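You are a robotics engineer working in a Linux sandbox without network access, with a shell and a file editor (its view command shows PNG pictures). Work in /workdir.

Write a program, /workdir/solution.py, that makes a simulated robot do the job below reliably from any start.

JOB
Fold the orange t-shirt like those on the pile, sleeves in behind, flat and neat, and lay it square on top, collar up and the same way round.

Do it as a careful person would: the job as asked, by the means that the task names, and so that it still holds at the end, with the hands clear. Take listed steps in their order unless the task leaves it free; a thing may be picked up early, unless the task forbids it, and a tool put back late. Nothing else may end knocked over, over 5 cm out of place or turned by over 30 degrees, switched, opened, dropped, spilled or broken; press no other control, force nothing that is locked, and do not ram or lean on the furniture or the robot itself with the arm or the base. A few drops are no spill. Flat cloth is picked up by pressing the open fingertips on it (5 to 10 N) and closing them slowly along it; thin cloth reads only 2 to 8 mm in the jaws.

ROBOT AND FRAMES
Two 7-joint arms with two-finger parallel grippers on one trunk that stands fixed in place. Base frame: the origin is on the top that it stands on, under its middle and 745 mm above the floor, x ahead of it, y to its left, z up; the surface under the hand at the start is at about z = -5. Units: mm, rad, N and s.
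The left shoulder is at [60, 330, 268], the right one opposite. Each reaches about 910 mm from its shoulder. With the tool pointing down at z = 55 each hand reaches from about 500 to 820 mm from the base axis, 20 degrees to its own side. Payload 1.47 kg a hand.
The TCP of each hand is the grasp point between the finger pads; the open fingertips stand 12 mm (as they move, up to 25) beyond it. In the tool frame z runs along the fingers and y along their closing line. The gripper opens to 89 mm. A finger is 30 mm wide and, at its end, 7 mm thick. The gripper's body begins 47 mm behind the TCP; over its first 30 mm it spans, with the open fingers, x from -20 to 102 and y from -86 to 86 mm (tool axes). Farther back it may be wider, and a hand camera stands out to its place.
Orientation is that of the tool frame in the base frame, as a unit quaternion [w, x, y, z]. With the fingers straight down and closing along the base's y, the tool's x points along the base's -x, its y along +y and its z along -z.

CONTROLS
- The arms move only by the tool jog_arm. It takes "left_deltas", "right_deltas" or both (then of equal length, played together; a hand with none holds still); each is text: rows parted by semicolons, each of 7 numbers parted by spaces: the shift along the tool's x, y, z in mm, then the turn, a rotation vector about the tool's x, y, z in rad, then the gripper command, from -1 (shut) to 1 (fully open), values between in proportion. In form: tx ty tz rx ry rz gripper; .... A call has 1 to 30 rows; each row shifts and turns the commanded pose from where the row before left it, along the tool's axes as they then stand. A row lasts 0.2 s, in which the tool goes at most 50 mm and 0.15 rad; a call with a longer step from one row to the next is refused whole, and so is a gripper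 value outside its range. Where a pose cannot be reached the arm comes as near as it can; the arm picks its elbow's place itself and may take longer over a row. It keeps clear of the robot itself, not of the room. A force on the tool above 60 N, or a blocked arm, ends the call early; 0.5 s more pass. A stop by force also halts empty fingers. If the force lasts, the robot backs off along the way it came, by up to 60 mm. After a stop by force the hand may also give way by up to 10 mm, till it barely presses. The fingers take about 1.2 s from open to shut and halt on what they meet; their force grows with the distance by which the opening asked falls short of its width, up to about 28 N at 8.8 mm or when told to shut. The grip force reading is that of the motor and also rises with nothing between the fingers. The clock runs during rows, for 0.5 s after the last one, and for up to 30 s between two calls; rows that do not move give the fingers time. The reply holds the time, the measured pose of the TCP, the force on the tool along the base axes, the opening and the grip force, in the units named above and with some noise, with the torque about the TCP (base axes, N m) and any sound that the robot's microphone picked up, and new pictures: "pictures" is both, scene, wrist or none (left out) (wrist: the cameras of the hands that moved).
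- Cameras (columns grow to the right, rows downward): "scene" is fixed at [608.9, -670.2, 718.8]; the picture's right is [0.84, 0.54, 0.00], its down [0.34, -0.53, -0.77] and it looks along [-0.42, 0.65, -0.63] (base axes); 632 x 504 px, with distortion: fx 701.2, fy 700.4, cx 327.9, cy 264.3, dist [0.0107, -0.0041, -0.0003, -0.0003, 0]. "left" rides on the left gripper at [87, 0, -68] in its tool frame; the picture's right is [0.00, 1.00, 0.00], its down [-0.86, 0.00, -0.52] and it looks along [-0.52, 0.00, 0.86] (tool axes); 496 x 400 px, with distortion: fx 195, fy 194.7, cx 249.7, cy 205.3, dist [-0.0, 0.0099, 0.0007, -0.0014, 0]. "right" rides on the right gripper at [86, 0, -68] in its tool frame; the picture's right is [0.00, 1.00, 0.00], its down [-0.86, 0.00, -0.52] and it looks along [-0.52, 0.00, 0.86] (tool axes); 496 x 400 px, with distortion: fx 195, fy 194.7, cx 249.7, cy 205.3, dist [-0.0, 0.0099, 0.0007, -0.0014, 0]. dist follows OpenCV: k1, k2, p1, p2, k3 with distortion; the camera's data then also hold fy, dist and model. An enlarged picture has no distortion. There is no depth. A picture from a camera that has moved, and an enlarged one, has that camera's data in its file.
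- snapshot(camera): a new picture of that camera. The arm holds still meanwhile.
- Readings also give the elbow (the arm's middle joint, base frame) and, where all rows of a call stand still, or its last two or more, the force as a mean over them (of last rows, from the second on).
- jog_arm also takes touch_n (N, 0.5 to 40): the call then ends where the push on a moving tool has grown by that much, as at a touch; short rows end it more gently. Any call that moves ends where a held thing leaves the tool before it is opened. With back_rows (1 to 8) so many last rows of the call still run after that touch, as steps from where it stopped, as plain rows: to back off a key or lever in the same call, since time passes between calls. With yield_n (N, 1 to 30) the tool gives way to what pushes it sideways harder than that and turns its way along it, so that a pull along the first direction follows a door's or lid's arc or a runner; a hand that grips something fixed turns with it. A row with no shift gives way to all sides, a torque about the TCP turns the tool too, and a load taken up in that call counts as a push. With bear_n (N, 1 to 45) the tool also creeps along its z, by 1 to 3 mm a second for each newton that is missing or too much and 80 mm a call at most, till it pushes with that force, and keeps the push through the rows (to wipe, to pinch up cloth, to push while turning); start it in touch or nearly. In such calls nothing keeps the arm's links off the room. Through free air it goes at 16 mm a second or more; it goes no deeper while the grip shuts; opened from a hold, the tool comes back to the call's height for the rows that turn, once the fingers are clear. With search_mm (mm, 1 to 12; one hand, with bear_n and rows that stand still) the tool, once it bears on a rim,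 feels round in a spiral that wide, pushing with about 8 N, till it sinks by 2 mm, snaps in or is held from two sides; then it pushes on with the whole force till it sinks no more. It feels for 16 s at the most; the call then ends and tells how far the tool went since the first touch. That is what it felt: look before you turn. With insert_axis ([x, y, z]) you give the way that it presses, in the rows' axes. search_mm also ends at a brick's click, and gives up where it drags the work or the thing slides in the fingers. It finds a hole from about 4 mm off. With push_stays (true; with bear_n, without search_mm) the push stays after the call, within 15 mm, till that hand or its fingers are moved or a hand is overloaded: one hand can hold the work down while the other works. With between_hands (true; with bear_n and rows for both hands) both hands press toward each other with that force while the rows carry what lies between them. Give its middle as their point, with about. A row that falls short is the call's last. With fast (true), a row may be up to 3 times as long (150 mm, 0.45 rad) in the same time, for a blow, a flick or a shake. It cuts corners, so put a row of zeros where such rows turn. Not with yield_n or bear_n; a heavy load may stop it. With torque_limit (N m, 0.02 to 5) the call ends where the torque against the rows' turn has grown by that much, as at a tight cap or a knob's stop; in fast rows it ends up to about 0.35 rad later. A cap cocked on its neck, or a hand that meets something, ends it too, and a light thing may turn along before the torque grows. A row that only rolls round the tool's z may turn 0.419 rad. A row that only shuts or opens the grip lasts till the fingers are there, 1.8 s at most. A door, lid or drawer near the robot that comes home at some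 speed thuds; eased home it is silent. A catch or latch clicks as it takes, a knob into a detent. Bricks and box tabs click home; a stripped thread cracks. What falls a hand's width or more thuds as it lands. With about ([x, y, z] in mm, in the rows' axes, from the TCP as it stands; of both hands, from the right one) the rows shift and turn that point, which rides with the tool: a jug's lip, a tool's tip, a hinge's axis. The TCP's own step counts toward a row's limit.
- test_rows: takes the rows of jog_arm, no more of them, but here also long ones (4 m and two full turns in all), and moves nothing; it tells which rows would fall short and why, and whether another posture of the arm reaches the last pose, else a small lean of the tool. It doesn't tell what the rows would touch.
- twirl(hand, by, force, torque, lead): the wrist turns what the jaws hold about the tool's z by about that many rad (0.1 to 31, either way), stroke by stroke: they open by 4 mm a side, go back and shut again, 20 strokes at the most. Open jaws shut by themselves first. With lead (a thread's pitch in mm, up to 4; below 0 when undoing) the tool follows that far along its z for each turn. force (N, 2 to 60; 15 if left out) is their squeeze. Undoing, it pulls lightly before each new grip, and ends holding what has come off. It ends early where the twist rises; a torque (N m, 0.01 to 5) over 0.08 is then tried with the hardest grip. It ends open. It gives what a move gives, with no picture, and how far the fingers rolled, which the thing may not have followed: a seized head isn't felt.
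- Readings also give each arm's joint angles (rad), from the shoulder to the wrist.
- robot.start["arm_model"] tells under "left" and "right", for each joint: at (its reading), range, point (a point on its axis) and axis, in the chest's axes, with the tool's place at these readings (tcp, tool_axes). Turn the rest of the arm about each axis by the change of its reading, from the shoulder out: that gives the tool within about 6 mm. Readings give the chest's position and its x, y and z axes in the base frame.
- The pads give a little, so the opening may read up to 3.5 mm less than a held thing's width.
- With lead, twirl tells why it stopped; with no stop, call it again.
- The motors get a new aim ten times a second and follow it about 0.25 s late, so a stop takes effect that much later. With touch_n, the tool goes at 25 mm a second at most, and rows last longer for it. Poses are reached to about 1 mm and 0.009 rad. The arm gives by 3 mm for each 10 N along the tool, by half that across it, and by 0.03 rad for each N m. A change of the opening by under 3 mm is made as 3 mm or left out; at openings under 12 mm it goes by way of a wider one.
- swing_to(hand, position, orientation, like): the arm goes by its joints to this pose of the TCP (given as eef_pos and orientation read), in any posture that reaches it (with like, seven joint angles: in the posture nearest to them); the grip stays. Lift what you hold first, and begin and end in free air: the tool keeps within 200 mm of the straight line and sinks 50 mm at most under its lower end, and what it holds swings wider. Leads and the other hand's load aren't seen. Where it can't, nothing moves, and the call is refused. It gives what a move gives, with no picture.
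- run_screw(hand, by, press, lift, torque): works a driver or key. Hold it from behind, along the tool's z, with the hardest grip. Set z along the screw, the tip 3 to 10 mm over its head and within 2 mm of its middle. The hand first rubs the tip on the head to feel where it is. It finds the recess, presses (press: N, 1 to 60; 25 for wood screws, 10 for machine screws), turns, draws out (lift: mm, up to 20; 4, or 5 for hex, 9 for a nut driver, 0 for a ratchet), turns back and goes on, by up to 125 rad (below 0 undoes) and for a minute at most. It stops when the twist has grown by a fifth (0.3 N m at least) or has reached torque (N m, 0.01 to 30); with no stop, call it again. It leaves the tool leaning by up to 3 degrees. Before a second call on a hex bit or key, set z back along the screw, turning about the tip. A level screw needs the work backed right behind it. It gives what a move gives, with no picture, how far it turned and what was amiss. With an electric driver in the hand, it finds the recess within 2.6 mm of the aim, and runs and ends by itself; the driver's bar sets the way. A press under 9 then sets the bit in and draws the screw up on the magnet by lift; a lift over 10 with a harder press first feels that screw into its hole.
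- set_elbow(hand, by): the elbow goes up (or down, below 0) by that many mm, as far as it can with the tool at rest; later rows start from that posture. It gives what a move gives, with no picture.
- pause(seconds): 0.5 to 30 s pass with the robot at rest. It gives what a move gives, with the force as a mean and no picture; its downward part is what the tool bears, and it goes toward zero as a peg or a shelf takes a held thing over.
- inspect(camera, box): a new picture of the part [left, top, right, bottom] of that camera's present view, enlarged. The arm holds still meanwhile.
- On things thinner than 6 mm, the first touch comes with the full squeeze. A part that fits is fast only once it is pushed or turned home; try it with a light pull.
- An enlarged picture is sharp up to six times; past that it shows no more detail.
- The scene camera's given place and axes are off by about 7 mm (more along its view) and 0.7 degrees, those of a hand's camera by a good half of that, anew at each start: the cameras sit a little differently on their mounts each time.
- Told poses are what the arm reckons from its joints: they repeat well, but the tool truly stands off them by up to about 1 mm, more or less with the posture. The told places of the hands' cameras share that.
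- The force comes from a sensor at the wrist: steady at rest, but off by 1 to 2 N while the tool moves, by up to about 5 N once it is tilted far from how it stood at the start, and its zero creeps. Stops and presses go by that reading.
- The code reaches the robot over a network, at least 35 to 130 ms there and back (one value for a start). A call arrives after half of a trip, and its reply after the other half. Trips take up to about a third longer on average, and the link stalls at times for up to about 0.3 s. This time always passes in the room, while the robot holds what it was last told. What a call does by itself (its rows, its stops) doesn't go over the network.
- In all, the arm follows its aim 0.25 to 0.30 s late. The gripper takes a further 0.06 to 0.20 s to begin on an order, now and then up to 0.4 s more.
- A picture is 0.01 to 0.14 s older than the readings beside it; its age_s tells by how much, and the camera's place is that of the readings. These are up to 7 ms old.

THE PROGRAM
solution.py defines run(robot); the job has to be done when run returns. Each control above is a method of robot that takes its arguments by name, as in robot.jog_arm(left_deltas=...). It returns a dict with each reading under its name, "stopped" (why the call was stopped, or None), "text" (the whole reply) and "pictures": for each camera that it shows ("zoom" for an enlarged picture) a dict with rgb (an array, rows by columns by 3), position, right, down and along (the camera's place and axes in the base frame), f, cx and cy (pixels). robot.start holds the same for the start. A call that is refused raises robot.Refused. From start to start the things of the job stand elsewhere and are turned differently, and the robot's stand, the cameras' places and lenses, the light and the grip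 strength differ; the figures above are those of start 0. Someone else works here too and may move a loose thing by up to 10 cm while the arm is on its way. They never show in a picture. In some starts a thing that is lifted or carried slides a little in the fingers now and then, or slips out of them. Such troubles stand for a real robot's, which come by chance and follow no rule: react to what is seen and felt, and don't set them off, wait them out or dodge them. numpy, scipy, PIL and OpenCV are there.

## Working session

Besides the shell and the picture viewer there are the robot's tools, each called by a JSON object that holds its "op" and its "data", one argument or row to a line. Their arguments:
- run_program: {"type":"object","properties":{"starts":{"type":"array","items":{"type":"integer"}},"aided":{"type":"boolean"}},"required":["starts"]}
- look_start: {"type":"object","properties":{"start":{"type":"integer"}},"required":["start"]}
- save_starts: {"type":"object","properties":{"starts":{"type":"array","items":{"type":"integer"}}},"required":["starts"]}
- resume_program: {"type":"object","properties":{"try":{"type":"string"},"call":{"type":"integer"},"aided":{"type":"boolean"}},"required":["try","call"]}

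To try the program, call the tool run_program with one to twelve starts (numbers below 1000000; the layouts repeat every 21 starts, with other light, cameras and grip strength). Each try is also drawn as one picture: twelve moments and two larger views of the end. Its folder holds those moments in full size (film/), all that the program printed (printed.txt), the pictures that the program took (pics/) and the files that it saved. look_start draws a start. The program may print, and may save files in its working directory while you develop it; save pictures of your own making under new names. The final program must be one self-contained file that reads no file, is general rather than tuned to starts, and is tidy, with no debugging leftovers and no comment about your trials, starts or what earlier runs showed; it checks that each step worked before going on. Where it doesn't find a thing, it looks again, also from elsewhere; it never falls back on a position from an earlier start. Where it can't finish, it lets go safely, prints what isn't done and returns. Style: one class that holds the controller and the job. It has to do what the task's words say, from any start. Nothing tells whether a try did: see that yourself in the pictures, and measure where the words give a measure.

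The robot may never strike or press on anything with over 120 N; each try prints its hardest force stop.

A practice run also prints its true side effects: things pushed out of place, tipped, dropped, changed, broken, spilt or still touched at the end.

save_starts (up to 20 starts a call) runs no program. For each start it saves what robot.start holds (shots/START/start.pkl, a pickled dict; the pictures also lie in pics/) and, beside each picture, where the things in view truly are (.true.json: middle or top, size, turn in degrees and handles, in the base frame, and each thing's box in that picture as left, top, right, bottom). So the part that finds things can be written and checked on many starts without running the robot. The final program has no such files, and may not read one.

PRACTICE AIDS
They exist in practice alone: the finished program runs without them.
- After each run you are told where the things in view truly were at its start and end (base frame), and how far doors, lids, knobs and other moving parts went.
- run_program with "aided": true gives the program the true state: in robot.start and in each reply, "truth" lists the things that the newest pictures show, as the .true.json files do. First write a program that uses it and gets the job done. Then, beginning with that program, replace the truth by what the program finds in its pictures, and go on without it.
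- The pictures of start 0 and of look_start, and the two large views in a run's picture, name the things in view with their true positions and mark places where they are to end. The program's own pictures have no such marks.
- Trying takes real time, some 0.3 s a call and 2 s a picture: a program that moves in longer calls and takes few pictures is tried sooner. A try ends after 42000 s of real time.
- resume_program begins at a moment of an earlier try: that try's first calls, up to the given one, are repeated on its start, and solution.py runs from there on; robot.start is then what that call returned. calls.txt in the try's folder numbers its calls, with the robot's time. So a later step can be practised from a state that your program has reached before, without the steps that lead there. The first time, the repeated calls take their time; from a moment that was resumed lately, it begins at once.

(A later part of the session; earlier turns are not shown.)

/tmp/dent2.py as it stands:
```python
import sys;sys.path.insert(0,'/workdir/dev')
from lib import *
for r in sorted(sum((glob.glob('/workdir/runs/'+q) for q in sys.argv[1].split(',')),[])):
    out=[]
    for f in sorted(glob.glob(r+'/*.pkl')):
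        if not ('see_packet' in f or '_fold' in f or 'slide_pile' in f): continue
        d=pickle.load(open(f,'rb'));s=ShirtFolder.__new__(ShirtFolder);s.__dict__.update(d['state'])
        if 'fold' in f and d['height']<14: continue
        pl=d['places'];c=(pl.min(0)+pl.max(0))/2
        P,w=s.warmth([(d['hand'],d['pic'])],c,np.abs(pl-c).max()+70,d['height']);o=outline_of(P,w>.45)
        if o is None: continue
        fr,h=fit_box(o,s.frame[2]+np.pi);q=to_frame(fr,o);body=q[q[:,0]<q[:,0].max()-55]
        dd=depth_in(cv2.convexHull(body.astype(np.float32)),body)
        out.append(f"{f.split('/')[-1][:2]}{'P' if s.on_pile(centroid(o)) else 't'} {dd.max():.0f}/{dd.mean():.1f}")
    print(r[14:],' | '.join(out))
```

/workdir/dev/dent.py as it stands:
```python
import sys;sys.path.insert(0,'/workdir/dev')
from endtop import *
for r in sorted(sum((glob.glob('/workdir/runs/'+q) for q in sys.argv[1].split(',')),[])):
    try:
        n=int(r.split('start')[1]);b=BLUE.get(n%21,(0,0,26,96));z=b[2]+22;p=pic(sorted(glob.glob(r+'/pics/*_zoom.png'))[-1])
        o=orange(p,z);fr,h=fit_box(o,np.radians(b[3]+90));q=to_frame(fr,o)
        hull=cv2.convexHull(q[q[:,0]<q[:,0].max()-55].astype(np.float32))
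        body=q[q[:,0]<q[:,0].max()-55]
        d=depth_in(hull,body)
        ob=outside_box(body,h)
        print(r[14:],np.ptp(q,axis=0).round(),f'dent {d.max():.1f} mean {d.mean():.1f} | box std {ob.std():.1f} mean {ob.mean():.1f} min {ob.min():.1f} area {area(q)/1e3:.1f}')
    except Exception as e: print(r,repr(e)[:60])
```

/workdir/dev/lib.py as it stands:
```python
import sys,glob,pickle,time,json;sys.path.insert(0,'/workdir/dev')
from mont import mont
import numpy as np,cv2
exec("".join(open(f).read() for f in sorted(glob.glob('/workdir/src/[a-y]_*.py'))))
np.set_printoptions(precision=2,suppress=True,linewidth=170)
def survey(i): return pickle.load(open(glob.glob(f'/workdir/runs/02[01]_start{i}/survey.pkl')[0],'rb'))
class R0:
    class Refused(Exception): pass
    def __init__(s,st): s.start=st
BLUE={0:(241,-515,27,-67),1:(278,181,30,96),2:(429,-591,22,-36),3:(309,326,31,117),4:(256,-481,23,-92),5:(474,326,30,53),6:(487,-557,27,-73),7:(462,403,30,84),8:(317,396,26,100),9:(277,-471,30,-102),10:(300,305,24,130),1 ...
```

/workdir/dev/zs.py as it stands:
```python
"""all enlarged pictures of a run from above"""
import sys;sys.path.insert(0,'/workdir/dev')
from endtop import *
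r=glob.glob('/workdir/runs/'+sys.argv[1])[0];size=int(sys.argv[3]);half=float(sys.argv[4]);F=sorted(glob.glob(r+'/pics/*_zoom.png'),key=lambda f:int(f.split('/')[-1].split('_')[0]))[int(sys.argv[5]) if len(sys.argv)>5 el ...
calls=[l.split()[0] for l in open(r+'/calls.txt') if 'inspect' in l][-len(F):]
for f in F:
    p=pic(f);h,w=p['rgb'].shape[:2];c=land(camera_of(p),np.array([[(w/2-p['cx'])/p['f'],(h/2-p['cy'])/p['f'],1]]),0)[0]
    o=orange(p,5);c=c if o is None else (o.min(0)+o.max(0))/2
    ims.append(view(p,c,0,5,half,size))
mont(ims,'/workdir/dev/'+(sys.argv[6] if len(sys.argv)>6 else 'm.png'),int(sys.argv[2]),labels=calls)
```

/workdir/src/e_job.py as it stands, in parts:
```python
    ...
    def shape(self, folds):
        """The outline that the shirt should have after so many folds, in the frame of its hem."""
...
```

{"op": "run_program", "data": {
  "starts": [105018,105000,105004,105005,105007,105008,105009,105011,105012,105013,105017,105020]
}}

```text
start 105018: the program ran to its end; ended at 478 s after 132 calls; force stops 0; side effects: none; picture: runs/089_start105018/film.png
truly, at the start (base frame, mm): orange t-shirt middle [292.0, 271.0, 16.0], its own corners (two of the hem, then the upper outer ends) [[311.0, 272.0, -8.0], [258.0, 312.0, -8.0], [224.0, 337.0, -4.0], [381.0, 229.0, -9.0]], the middle of its top edge [248.0, 377.0, -8.0], 24% lying open; folded blue t-shirt middle [178.0, -85.0, 22.0], turned -98.0 degrees; folded green t-shirt middle [189.0, -83.0, 0.0], turned -101.0 degrees
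truly, at the end (base frame, mm): orange t-shirt middle [158.0, -68.0, 46.0], its own corners (two of the hem, then the upper outer ends) [[240.0, -75.0, 36.0], [211.0, -116.0, 39.0], [198.0, -19.0, 57.0], [174.0, -56.0, 37.0]], the middle of its top edge [276.0, -90.0, 34.0], 26% lying open
The orange shirt lies folded on the pile.

start 105000: the program ran to its end; ended at 386 s after 111 calls; force stops 0; side effects: none; picture: runs/089_start105000/film.png
truly, at the start (base frame, mm): orange t-shirt middle [255.0, -180.0, 21.0], its own corners (two of the hem, then the upper outer ends) [[271.0, -169.0, -3.0], [204.0, -164.0, -3.0], [162.0, -161.0, 1.0], [353.0, -169.0, -4.0]], the middle of its top edge [161.0, -114.0, -3.0], 24% lying open; folded blue t-shirt middle [241.0, -515.0, 27.0], turned -67.0 degrees; folded green t-shirt middle [249.0, -501.0, 5.0], turned -70.0 degrees
truly, at the end (base frame, mm): orange t-shirt middle [228.0, -524.0, 49.0], its own corners (two of the hem, then the upper outer ends) [[278.0, -480.0, 42.0], [300.0, -517.0, 44.0], [255.0, -500.0, 48.0], [262.0, -561.0, 46.0]], the middle of its top edge [330.0, -474.0, 39.0], 27% lying open
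The orange shirt lies folded on the pile.

start 105004: the program ran to its end; ended at 660 s after 170 calls; force stops 0; side effects: none; picture: runs/089_start105004/film.png
truly, at the start (base frame, mm): orange t-shirt middle [266.0, -110.0, 18.0], its own corners (two of the hem, then the upper outer ends) [[285.0, -113.0, -7.0], [241.0, -63.0, -7.0], [212.0, -32.0, -3.0], [345.0, -170.0, -7.0]], the middle of its top edge [244.0, 3.0, -6.0], 24% lying open; folded blue t-shirt middle [256.0, -481.0, 23.0], turned -92.0 degrees; folded green t-shirt middle [267.0, -477.0, 2.0], turned -95.0 degrees
truly, at the end (base frame, mm): orange t-shirt middle [241.0, -473.0, 46.0], its own corners (two of the hem, then the upper outer ends) [[316.0, -463.0, 43.0], [298.0, -508.0, 42.0], [275.0, -401.0, 54.0], [264.0, -523.0, 44.0]], the middle of its top edge [351.0, -478.0, 35.0], 27% lying open
The orange shirt lies folded on the pile.

start 105005: the program ran to its end; ended at 471 s after 138 calls; force stops 0; side effects: none; picture: runs/089_start105005/film.png
truly, at the start (base frame, mm): orange t-shirt middle [176.0, 55.0, 25.0], its own corners (two of the hem, then the upper outer ends) [[163.0, 69.0, 0.0], [165.0, 3.0, 0.0], [167.0, -39.0, 4.0], [153.0, 151.0, 0.0]], the middle of its top edge [121.0, -46.0, 0.0], 24% lying open; folded blue t-shirt middle [474.0, 326.0, 30.0], turned 53.0 degrees; folded green t-shirt middle [458.0, 326.0, 9.0], turned 50.0 degrees
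truly, at the end (base frame, mm): orange t-shirt middle [492.0, 323.0, 52.0], its own corners (two of the hem, then the upper outer ends) [[433.0, 358.0, 51.0], [453.0, 392.0, 49.0], [467.0, 331.0, 57.0], [434.0, 319.0, 66.0]], the middle of its top edge [399.0, 395.0, 42.0], 29% lying open
The orange shirt lies folded on the pile.

start 105007: the program ran to its end; ended at 389 s after 124 calls; force stops 0; side effects: none; picture: runs/089_start105007/film.png
truly, at the start (base frame, mm): orange t-shirt middle [314.0, -16.0, 25.0], its own corners (two of the hem, then the upper outer ends) [[296.0, -12.0, 0.0], [338.0, -64.0, 0.0], [365.0, -96.0, 4.0], [238.0, 47.0, 0.0]], the middle of its top edge [331.0, -129.0, 0.0], 24% lying open; folded blue t-shirt middle [462.0, 403.0, 30.0], turned 84.0 degrees; folded green t-shirt middle [449.0, 399.0, 9.0], turned 81.0 degrees
truly, at the end (base frame, mm): orange t-shirt middle [472.0, 400.0, 53.0], its own corners (two of the hem, then the upper outer ends) [[404.0, 393.0, 53.0], [394.0, 445.0, 46.0], [461.0, 407.0, 61.0], [428.0, 373.0, 49.0]], the middle of its top edge [363.0, 427.0, 42.0], 28% lying open
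The orange shirt lies folded on the pile.

start 105008: the program ran to its end; ended at 585 s after 163 calls; force stops 0; side effects: none; picture: runs/089_start105008/film.png
truly, at the start (base frame, mm): orange t-shirt middle [347.0, 0.0, 21.0], its own corners (two of the hem, then the upper outer ends) [[331.0, 11.0, -4.0], [351.0, -53.0, -3.0], [363.0, -93.0, 1.0], [301.0, 88.0, -4.0]], the middle of its top edge [320.0, -111.0, -3.0], 24% lying open; folded blue t-shirt middle [317.0, 396.0, 26.0], turned 100.0 degrees; folded green t-shirt middle [308.0, 389.0, 5.0], turned 97.0 degrees
truly, at the end (base frame, mm): orange t-shirt middle [331.0, 400.0, 49.0], its own corners (two of the hem, then the upper outer ends) [[260.0, 370.0, 48.0], [249.0, 422.0, 44.0], [280.0, 378.0, 56.0], [344.0, 341.0, 49.0]], the middle of its top edge [224.0, 369.0, 39.0], 28% lying open
The orange shirt lies folded on the pile.

start 105009: the program ran to its end; ended at 367 s after 112 calls; force stops 0; side effects: none; picture: runs/089_start105009/film.png
truly, at the start (base frame, mm): orange t-shirt middle [240.0, -14.0, 24.0], its own corners (two of the hem, then the upper outer ends) [[258.0, -7.0, 0.0], [195.0, 14.0, 0.0], [154.0, 26.0, 4.0], [339.0, -25.0, 0.0]], the middle of its top edge [164.0, 72.0, 0.0], 24% lying open; folded blue t-shirt middle [277.0, -471.0, 30.0], turned -102.0 degrees; folded green t-shirt middle [287.0, -474.0, 9.0], turned -105.0 degrees
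truly, at the end (base frame, mm): orange t-shirt middle [271.0, -464.0, 53.0], its own corners (two of the hem, then the upper outer ends) [[331.0, -469.0, 43.0], [318.0, -520.0, 49.0], [280.0, -448.0, 59.0], [310.0, -470.0, 59.0]], the middle of its top edge [389.0, -490.0, 42.0], 27% lying open
The orange shirt lies folded on the pile.

start 105011: the program ran to its end; ended at 434 s after 125 calls; force stops 0; side effects: none; picture: runs/089_start105011/film.png
truly, at the start (base frame, mm): orange t-shirt middle [267.0, 179.0, 24.0], its own corners (two of the hem, then the upper outer ends) [[250.0, 187.0, -1.0], [279.0, 127.0, -1.0], [298.0, 89.0, 3.0], [207.0, 257.0, -1.0]], the middle of its top edge [258.0, 64.0, -1.0], 24% lying open; folded blue t-shirt middle [349.0, 539.0, 29.0], turned 96.0 degrees; folded green t-shirt middle [338.0, 530.0, 8.0], turned 94.0 degrees
truly, at the end (base frame, mm): orange t-shirt middle [364.0, 543.0, 52.0], its own corners (two of the hem, then the upper outer ends) [[303.0, 514.0, 52.0], [280.0, 568.0, 45.0], [325.0, 544.0, 45.0], [360.0, 542.0, 44.0]], the middle of its top edge [254.0, 526.0, 41.0], 27% lying open
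Trouble in free_hem: stopped in row 25 (right hand): the held thing left the tool; the commanded pose is now the measured one.
The orange shirt lies folded on the pile.

start 105012: the program ran to its end; ended at 514 s after 142 calls; force stops 0; side effects: none; picture: runs/089_start105012/film.png
truly, at the start (base frame, mm): orange t-shirt middle [254.0, -238.0, 23.0], its own corners (two of the hem, then the upper outer ends) [[236.0, -244.0, -2.0], [299.0, -267.0, -2.0], [339.0, -281.0, 2.0], [156.0, -223.0, -2.0]], the middle of its top edge [327.0, -327.0, -1.0], 24% lying open; folded blue t-shirt middle [238.0, 121.0, 28.0], turned 92.0 degrees; folded green t-shirt middle [226.0, 115.0, 7.0], turned 89.0 degrees
truly, at the end (base frame, mm): orange t-shirt middle [260.0, 142.0, 51.0], its own corners (two of the hem, then the upper outer ends) [[197.0, 82.0, 55.0], [194.0, 188.0, 51.0], [240.0, 83.0, 61.0], [238.0, 194.0, 51.0]], the middle of its top edge [148.0, 133.0, 40.0], 26% lying open
The orange shirt lies folded on the pile.

start 105013: the program ran to its end; ended at 515 s after 146 calls; force stops 0; side effects: none; picture: runs/089_start105013/film.png
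truly, at the start (base frame, mm): orange t-shirt middle [224.0, -48.0, 16.0], its own corners (two of the hem, then the upper outer ends) [[205.0, -49.0, -8.0], [259.0, -87.0, -8.0], [294.0, -111.0, -4.0], [134.0, -7.0, -9.0]], the middle of its top edge [271.0, -152.0, -8.0], 24% lying open; folded blue t-shirt middle [351.0, 439.0, 22.0], turned 99.0 degrees; folded green t-shirt middle [340.0, 427.0, 1.0], turned 96.0 degrees
truly, at the end (base frame, mm): orange t-shirt middle [363.0, 435.0, 45.0], its own corners (two of the hem, then the upper outer ends) [[292.0, 387.0, 37.0], [293.0, 456.0, 36.0], [331.0, 416.0, 48.0], [305.0, 383.0, 54.0]], the middle of its top edge [262.0, 422.0, 34.0], 27% lying open
The orange shirt lies folded on the pile.

start 105017: the program ran to its end; ended at 543 s after 152 calls; force stops 0; side effects: none; picture: runs/089_start105017/film.png
truly, at the start (base frame, mm): orange t-shirt middle [279.0, -84.0, 17.0], its own corners (two of the hem, then the upper outer ends) [[297.0, -78.0, -7.0], [235.0, -53.0, -7.0], [196.0, -37.0, -3.0], [376.0, -102.0, -7.0]], the middle of its top edge [209.0, 8.0, -7.0], 24% lying open; folded blue t-shirt middle [369.0, -346.0, 23.0], turned -97.0 degrees; folded green t-shirt middle [378.0, -342.0, 2.0], turned -99.0 degrees
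truly, at the end (base frame, mm): orange t-shirt middle [340.0, -352.0, 46.0], its own corners (two of the hem, then the upper outer ends) [[420.0, -340.0, 41.0], [410.0, -403.0, 43.0], [329.0, -411.0, 42.0], [331.0, -304.0, 42.0]], the middle of its top edge [460.0, -363.0, 35.0], 26% lying open
The orange shirt lies folded on the pile.

start 105020: the program ran to its end; ended at 501 s after 143 calls; force stops 0; side effects: none; picture: runs/089_start105020/film.png
truly, at the start (base frame, mm): orange t-shirt middle [255.0, -284.0, 19.0], its own corners (two of the hem, then the upper outer ends) [[238.0, -276.0, -5.0], [269.0, -335.0, -5.0], [289.0, -373.0, -1.0], [193.0, -207.0, -5.0]], the middle of its top edge [250.0, -399.0, -5.0], 24% lying open; folded blue t-shirt middle [309.0, 124.0, 25.0], turned 89.0 degrees; folded green t-shirt middle [298.0, 121.0, 4.0], turned 86.0 degrees
truly, at the end (base frame, mm): orange t-shirt middle [328.0, 128.0, 47.0], its own corners (two of the hem, then the upper outer ends) [[254.0, 112.0, 49.0], [251.0, 145.0, 42.0], [307.0, 77.0, 52.0], [275.0, 128.0, 45.0]], the middle of its top edge [219.0, 128.0, 37.0], 26% lying open
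The orange shirt lies folded on the pile.
```

```bash
cd /workdir && python3 dev/endtop.py '089*' 4 440 && python3 dev/dent.py '089*' | cut -c1-56
```

```text
089_start105000 [231. 186.] dent 3.4 mean 0.8 | box std 
089_start105004 [227. 177.] dent 2.8 mean 0.8 | box std 
089_start105005 [232. 198.] dent 2.1 mean 0.3 | box std 
089_start105007 [226. 198.] dent 2.7 mean 0.7 | box std 
089_start105008 [227. 186.] dent 5.3 mean 1.2 | box std 
089_start105009 [233. 185.] dent 2.0 mean 0.5 | box std 
089_start105011 [233. 181.] dent 4.7 mean 1.3 | box std 
089_start105012 [226. 182.] dent 2.7 mean 0.5 | box std 
089_start105013 [217. 189.] dent 2.6 mean 0.6 | box std 
089_start105017 [229. 176.] dent 7.1 mean 1.3 | box std 
089_start105018 [224. 191.] dent 14.2 mean 2.0 | box std
089_start105020 [229. 182.] dent 3.5 mean 0.8 | box std 
```

View /workdir/dev/m.png

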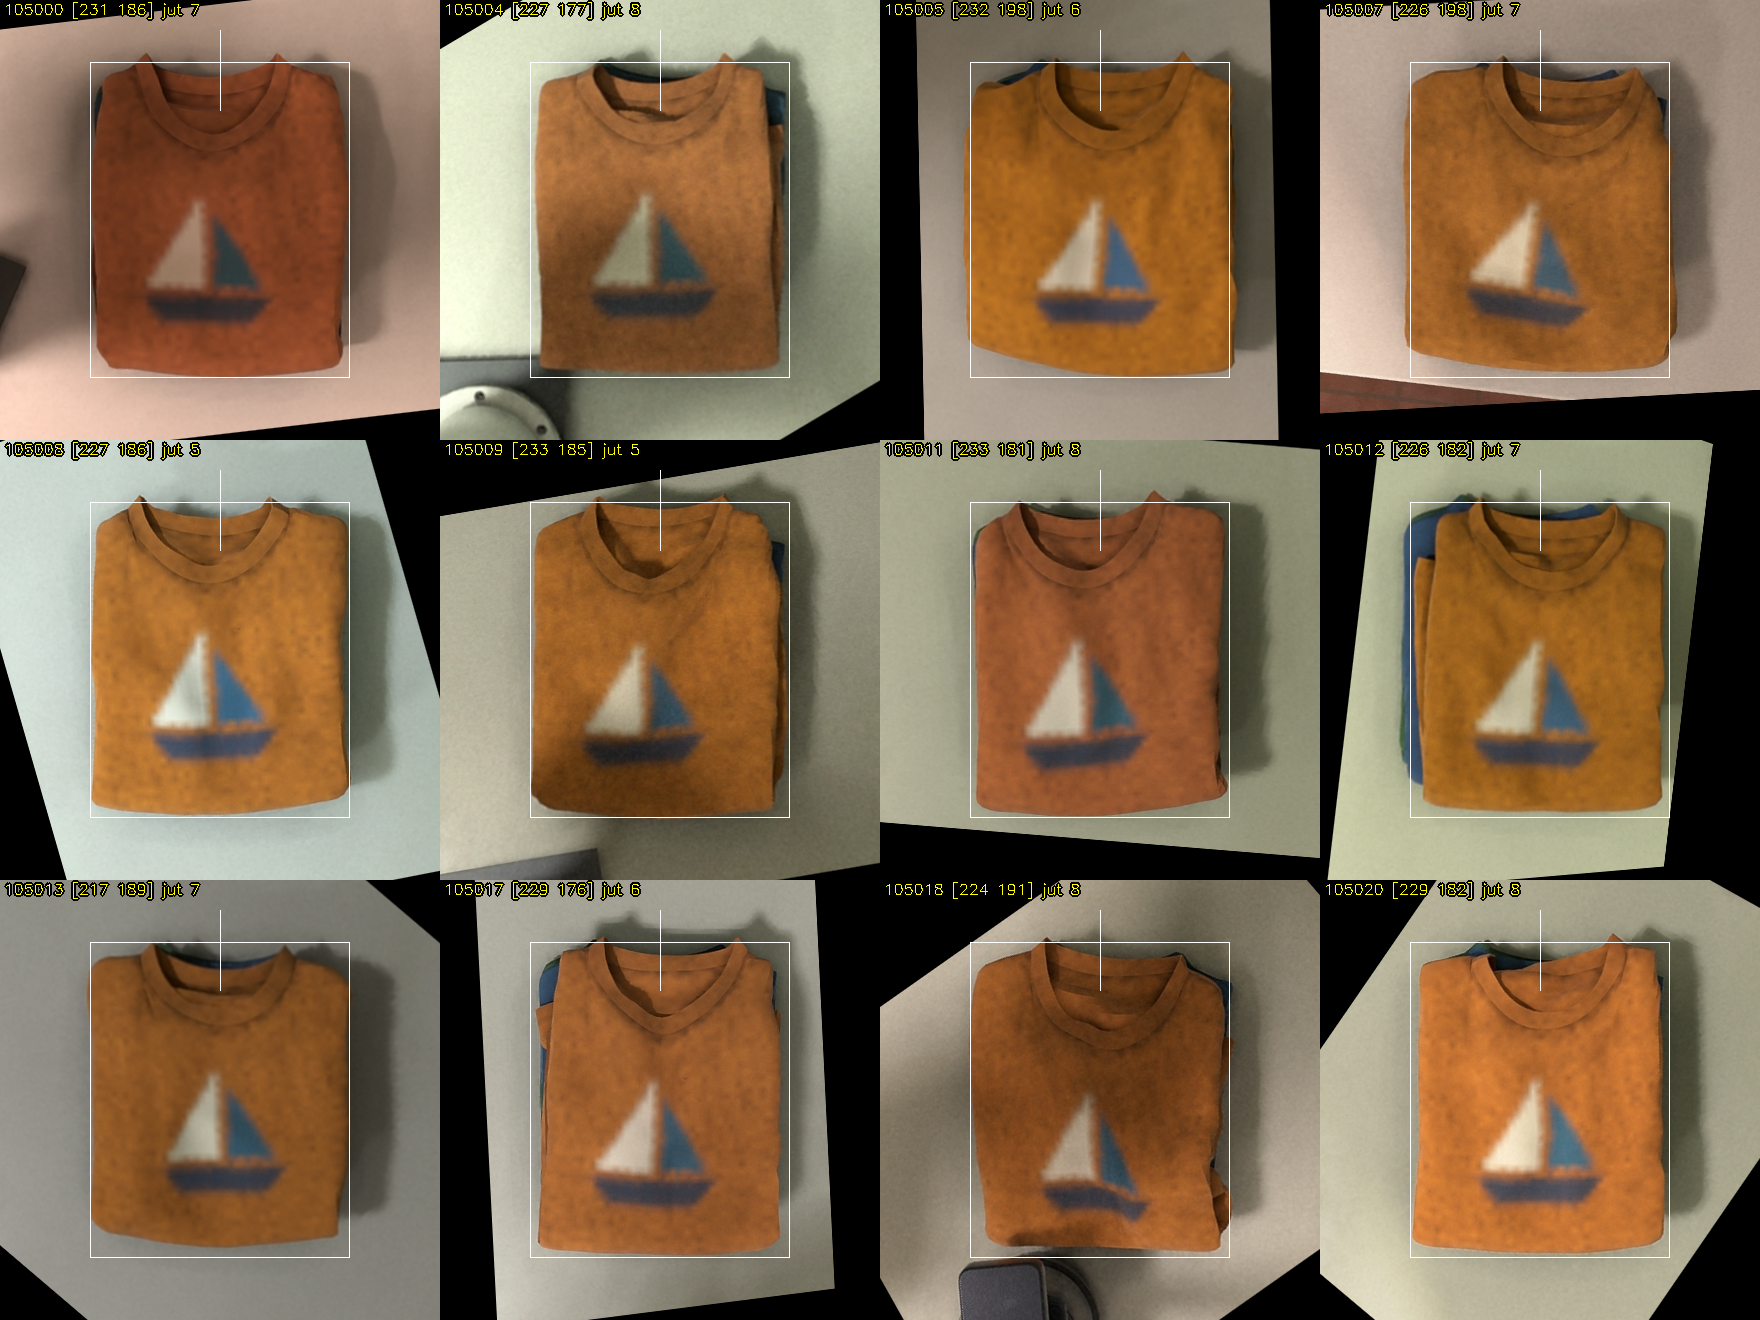

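```bash
cd /workdir && python3 dev/zs.py 089_start105018 4 440 220 70 && ls runs/089_start105018/film runs/082_start84018/film && sed -n '95,122p' runs/089_start105018/calls.txt | xargs; sed -i 's/{dd.max():.0f}\/{dd.mean():.1f}/{dd.max():.0f}\/{dd.mean():.1f}\/{np.sqrt((dd**2).mean()):.1f}/' /tmp/dent2.py; python3 /tmp/dent2.py '077*,079*,080*,088*' | grep "P [0-9./]*$" | sed 's/ .*| / /' | xargs; sed -i 's/mean {d.mean():.1f} |/mean {d.mean():.1f} rms {np.sqrt((d**2).mean()):.1f} |/' dev/dent.py; python3 dev/dent.py '082*,089*' | cut -d'|' -f1
```

```text
077_start232 12P 6/1.2/2.1 077_start233 19P 4/0.6/1.0 077_start234 15P 2/0.4/0.6 077_start237 13P 8/1.4/2.6 077_start241 12P 4/0.7/1.2 077_start245 13P 2/0.3/0.5 077_start246 16P 2/0.4/0.6 077_start247 13P 1/0.3/0.4 079_start20 14P 3/0.6/0.9 079_start42001 12P 3/0.6/0.9 079_start42002 17P 3/0.6/0.9 079_start42003 21P 6/0.8/1.5 079_start42004 11P 4/0.9/1.4 079_start42008 15P 3/0.5/0.9 079_start42009 16P 4/1.0/1.5 079_start42010 12P 3/0.7/1.0 079_start42011 11P 3/0.6/1.0 079_start42014 15P 6/0.7/1.3 079_start42016 13P 2/0.2/0.4 080_start63000 13P 4/1.0/1.6 080_start63002 13P 6/1.2/2.0 080_start63005 13P 4/1.0/1.7 080_start63006 13P 3/0.6/1.0 080_start63011 11P 4/0.7/1.1 080_start63012 14P 8/1.1/1.9 080_start63014 16P 5/1.0/1.8 080_start63015 13P 4/1.0/1.6 080_start63016 13P 6/1.3/2.0 080_start63017 13P 4/1.0/1.5 080_start63019 16P 3/0.7/1.1 088_start84018 16P 4/0.9/1.3
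082_start84001 [232. 189.] dent 2.5 mean 0.6 rms 1.0 
082_start84002 [216. 186.] dent 2.6 mean 0.7 rms 0.9 
082_start84003 [235. 194.] dent 2.6 mean 0.4 rms 0.7 
082_start84005 [236. 196.] dent 2.3 mean 0.4 rms 0.6 
082_start84006 [225. 192.] dent 6.5 mean 1.4 rms 2.4 
082_start84010 [218. 186.] dent 4.4 mean 0.8 rms 1.5 
082_start84012 [221. 186.] dent 5.0 mean 1.0 rms 1.6 
082_start84014 [228. 179.] dent 3.3 mean 0.7 rms 1.1 
082_start84015 [230. 188.] dent 3.7 mean 0.7 rms 1.3 
082_start84016 [230. 191.] dent 4.6 mean 1.1 rms 1.7 
082_start84018 [214. 180.] dent 10.6 mean 2.7 rms 4.1 
082_start84019 [226. 189.] dent 3.5 mean 0.7 rms 1.2 
089_start105000 [231. 186.] dent 3.4 mean 0.8 rms 1.2 
089_start105004 [227. 177.] dent 2.8 mean 0.8 rms 1.1 
089_start105005 [232. 198.] dent 2.1 mean 0.3 rms 0.6 
089_start105007 [226. 198.] dent 2.7 mean 0.7 rms 1.0 
089_start105008 [227. 186.] dent 5.3 mean 1.2 rms 1.9 
089_start105009 [233. 185.] dent 2.0 mean 0.5 rms 0.6 
089_start105011 [233. 181.] dent 4.7 mean 1.3 rms 1.9 
089_start105012 [226. 182.] dent 2.7 mean 0.5 rms 0.8 
089_start105013 [217. 189.] dent 2.6 mean 0.6 rms 0.9 
089_start105017 [229. 176.] dent 7.1 mean 1.3 rms 2.2 
089_start105018 [224. 191.] dent 14.2 mean 2.0 rms 3.9 
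089_start105020 [229. 182.] dent 3.5 mean 0.8 rms 1.2 Traceback (most recent call last):
  File "/workdir/dev/zs.py", line 10, in <module>
    mont(ims,'/workdir/dev/'+(sys.argv[6] if len(sys.argv)>6 else 'm.png'),int(sys.argv[2]),labels=calls)
    ~~~~^^^^^^^^^^^^^^^^^^^^^^^^^^^^^^^^^^^^^^^^^^^^^^^^^^^^^^^^^^^^^^^^^^^^^^^^^^^^^^^^^^^^^^^^^^^^^^^^^
  File "/workdir/dev/mont.py", line 5, in mont
    H=max(i.shape[0] for i in ims);W=max(i.shape[1] for i in ims)
ValueError: max() iterable argument is empty
```

View /workdir/dev/m.png

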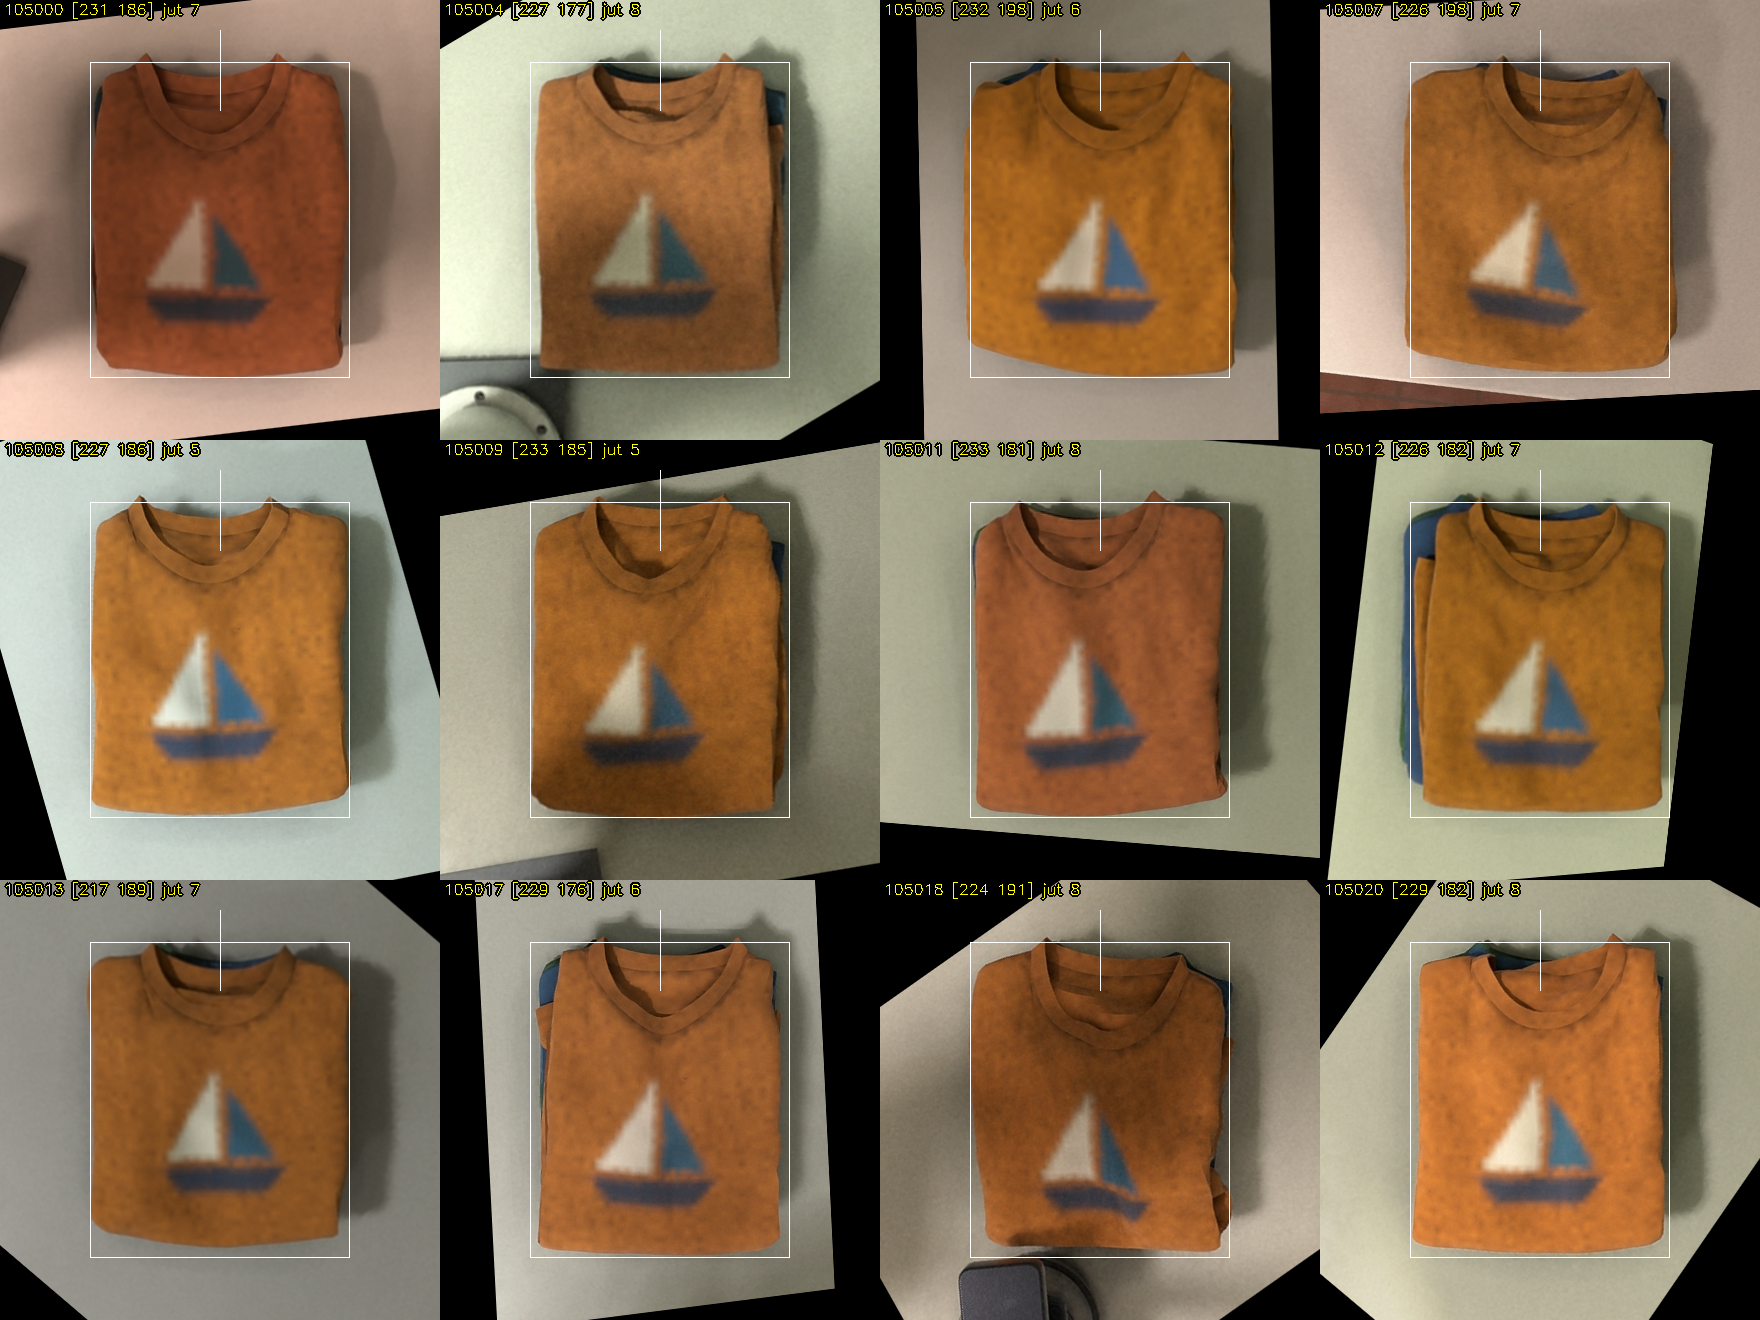

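View /workdir/runs/089_start105018/film.png

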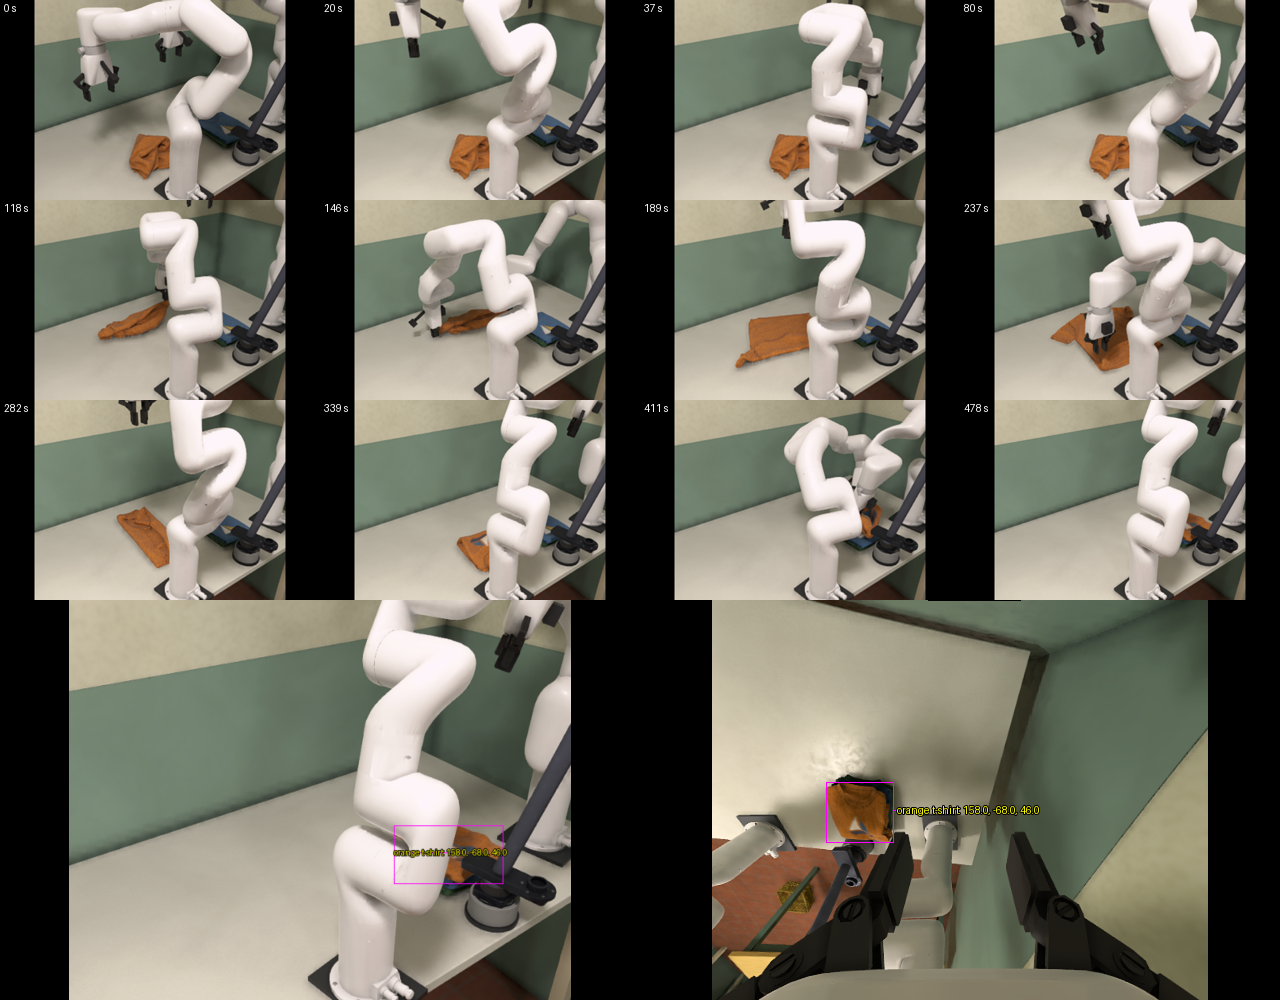

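```bash
cd /workdir && python3 dev/zs.py 089_start105018 3 440 220 6 m2.png && python3 - <<'EOF'
import cv2,glob,numpy as np
f=glob.glob('runs/089_start105018/film/10_*')[0];a=cv2.imread(f);print(a.shape)
h,w=a.shape[:2];a=cv2.resize(a[int(.2*h):int(.85*h),int(.55*w):],None,fx=2.6,fy=2.6,interpolation=cv2.INTER_CUBIC)
b=cv2.imread('dev/m2.png');H=max(a.shape[0],b.shape[0]);p=lambda x:np.pad(x,((0,H-x.shape[0]),(0,0),(0,0)))
cv2.imwrite('dev/m.png',np.hstack([p(a),p(b)]))
EOF
sed -n '85,132p' runs/089_start105018/calls.txt | xargs; ls runs/089_start105018/pics | grep zoom.png | xargs
```

```text
(400, 640, 3)
85 314.7 s swing_to 86 315.9 s swing_to 87 318.0 s jog_arm 88 318.1 s inspect 89 321.2 s swing_to 90 323.6 s swing_to 91 323.8 s inspect 92 339.3 s jog_arm 93 342.1 s swing_to 94 344.0 s swing_to 95 346.4 s swing_to 96 350.4 s jog_arm 97 353.4 s swing_to 98 354.9 s swing_to 99 356.7 s swing_to 100 358.1 s jog_arm 101 358.3 s inspect 102 389.9 s jog_arm 103 393.5 s swing_to 104 396.6 s swing_to 105 398.9 s swing_to 106 400.6 s jog_arm 107 404.6 s jog_arm 108 411.2 s jog_arm 109 413.5 s jog_arm 110 414.6 s pause 111 416.4 s jog_arm 112 419.4 s swing_to 113 422.2 s swing_to 114 424.9 s swing_to 115 426.7 s jog_arm 116 426.9 s inspect 117 429.4 s jog_arm 118 432.1 s swing_to 119 438.8 s jog_arm 120 445.5 s jog_arm 121 452.1 s jog_arm 122 455.0 s jog_arm 123 457.8 s swing_to 124 459.4 s jog_arm 125 459.6 s inspect 126 462.1 s swing_to 127 465.3 s swing_to 128 466.7 s jog_arm 129 471.5 s jog_arm 130 474.7 s swing_to 131 477.3 s swing_to 132 477.5 s inspect
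026_zoom.png 029_zoom.png 042_zoom.png 056_zoom.png 071_zoom.png 084_zoom.png 099_zoom.png 113_zoom.png 116_zoom.png 128_zoom.png 145_zoom.png 155_zoom.png 163_zoom.png
```

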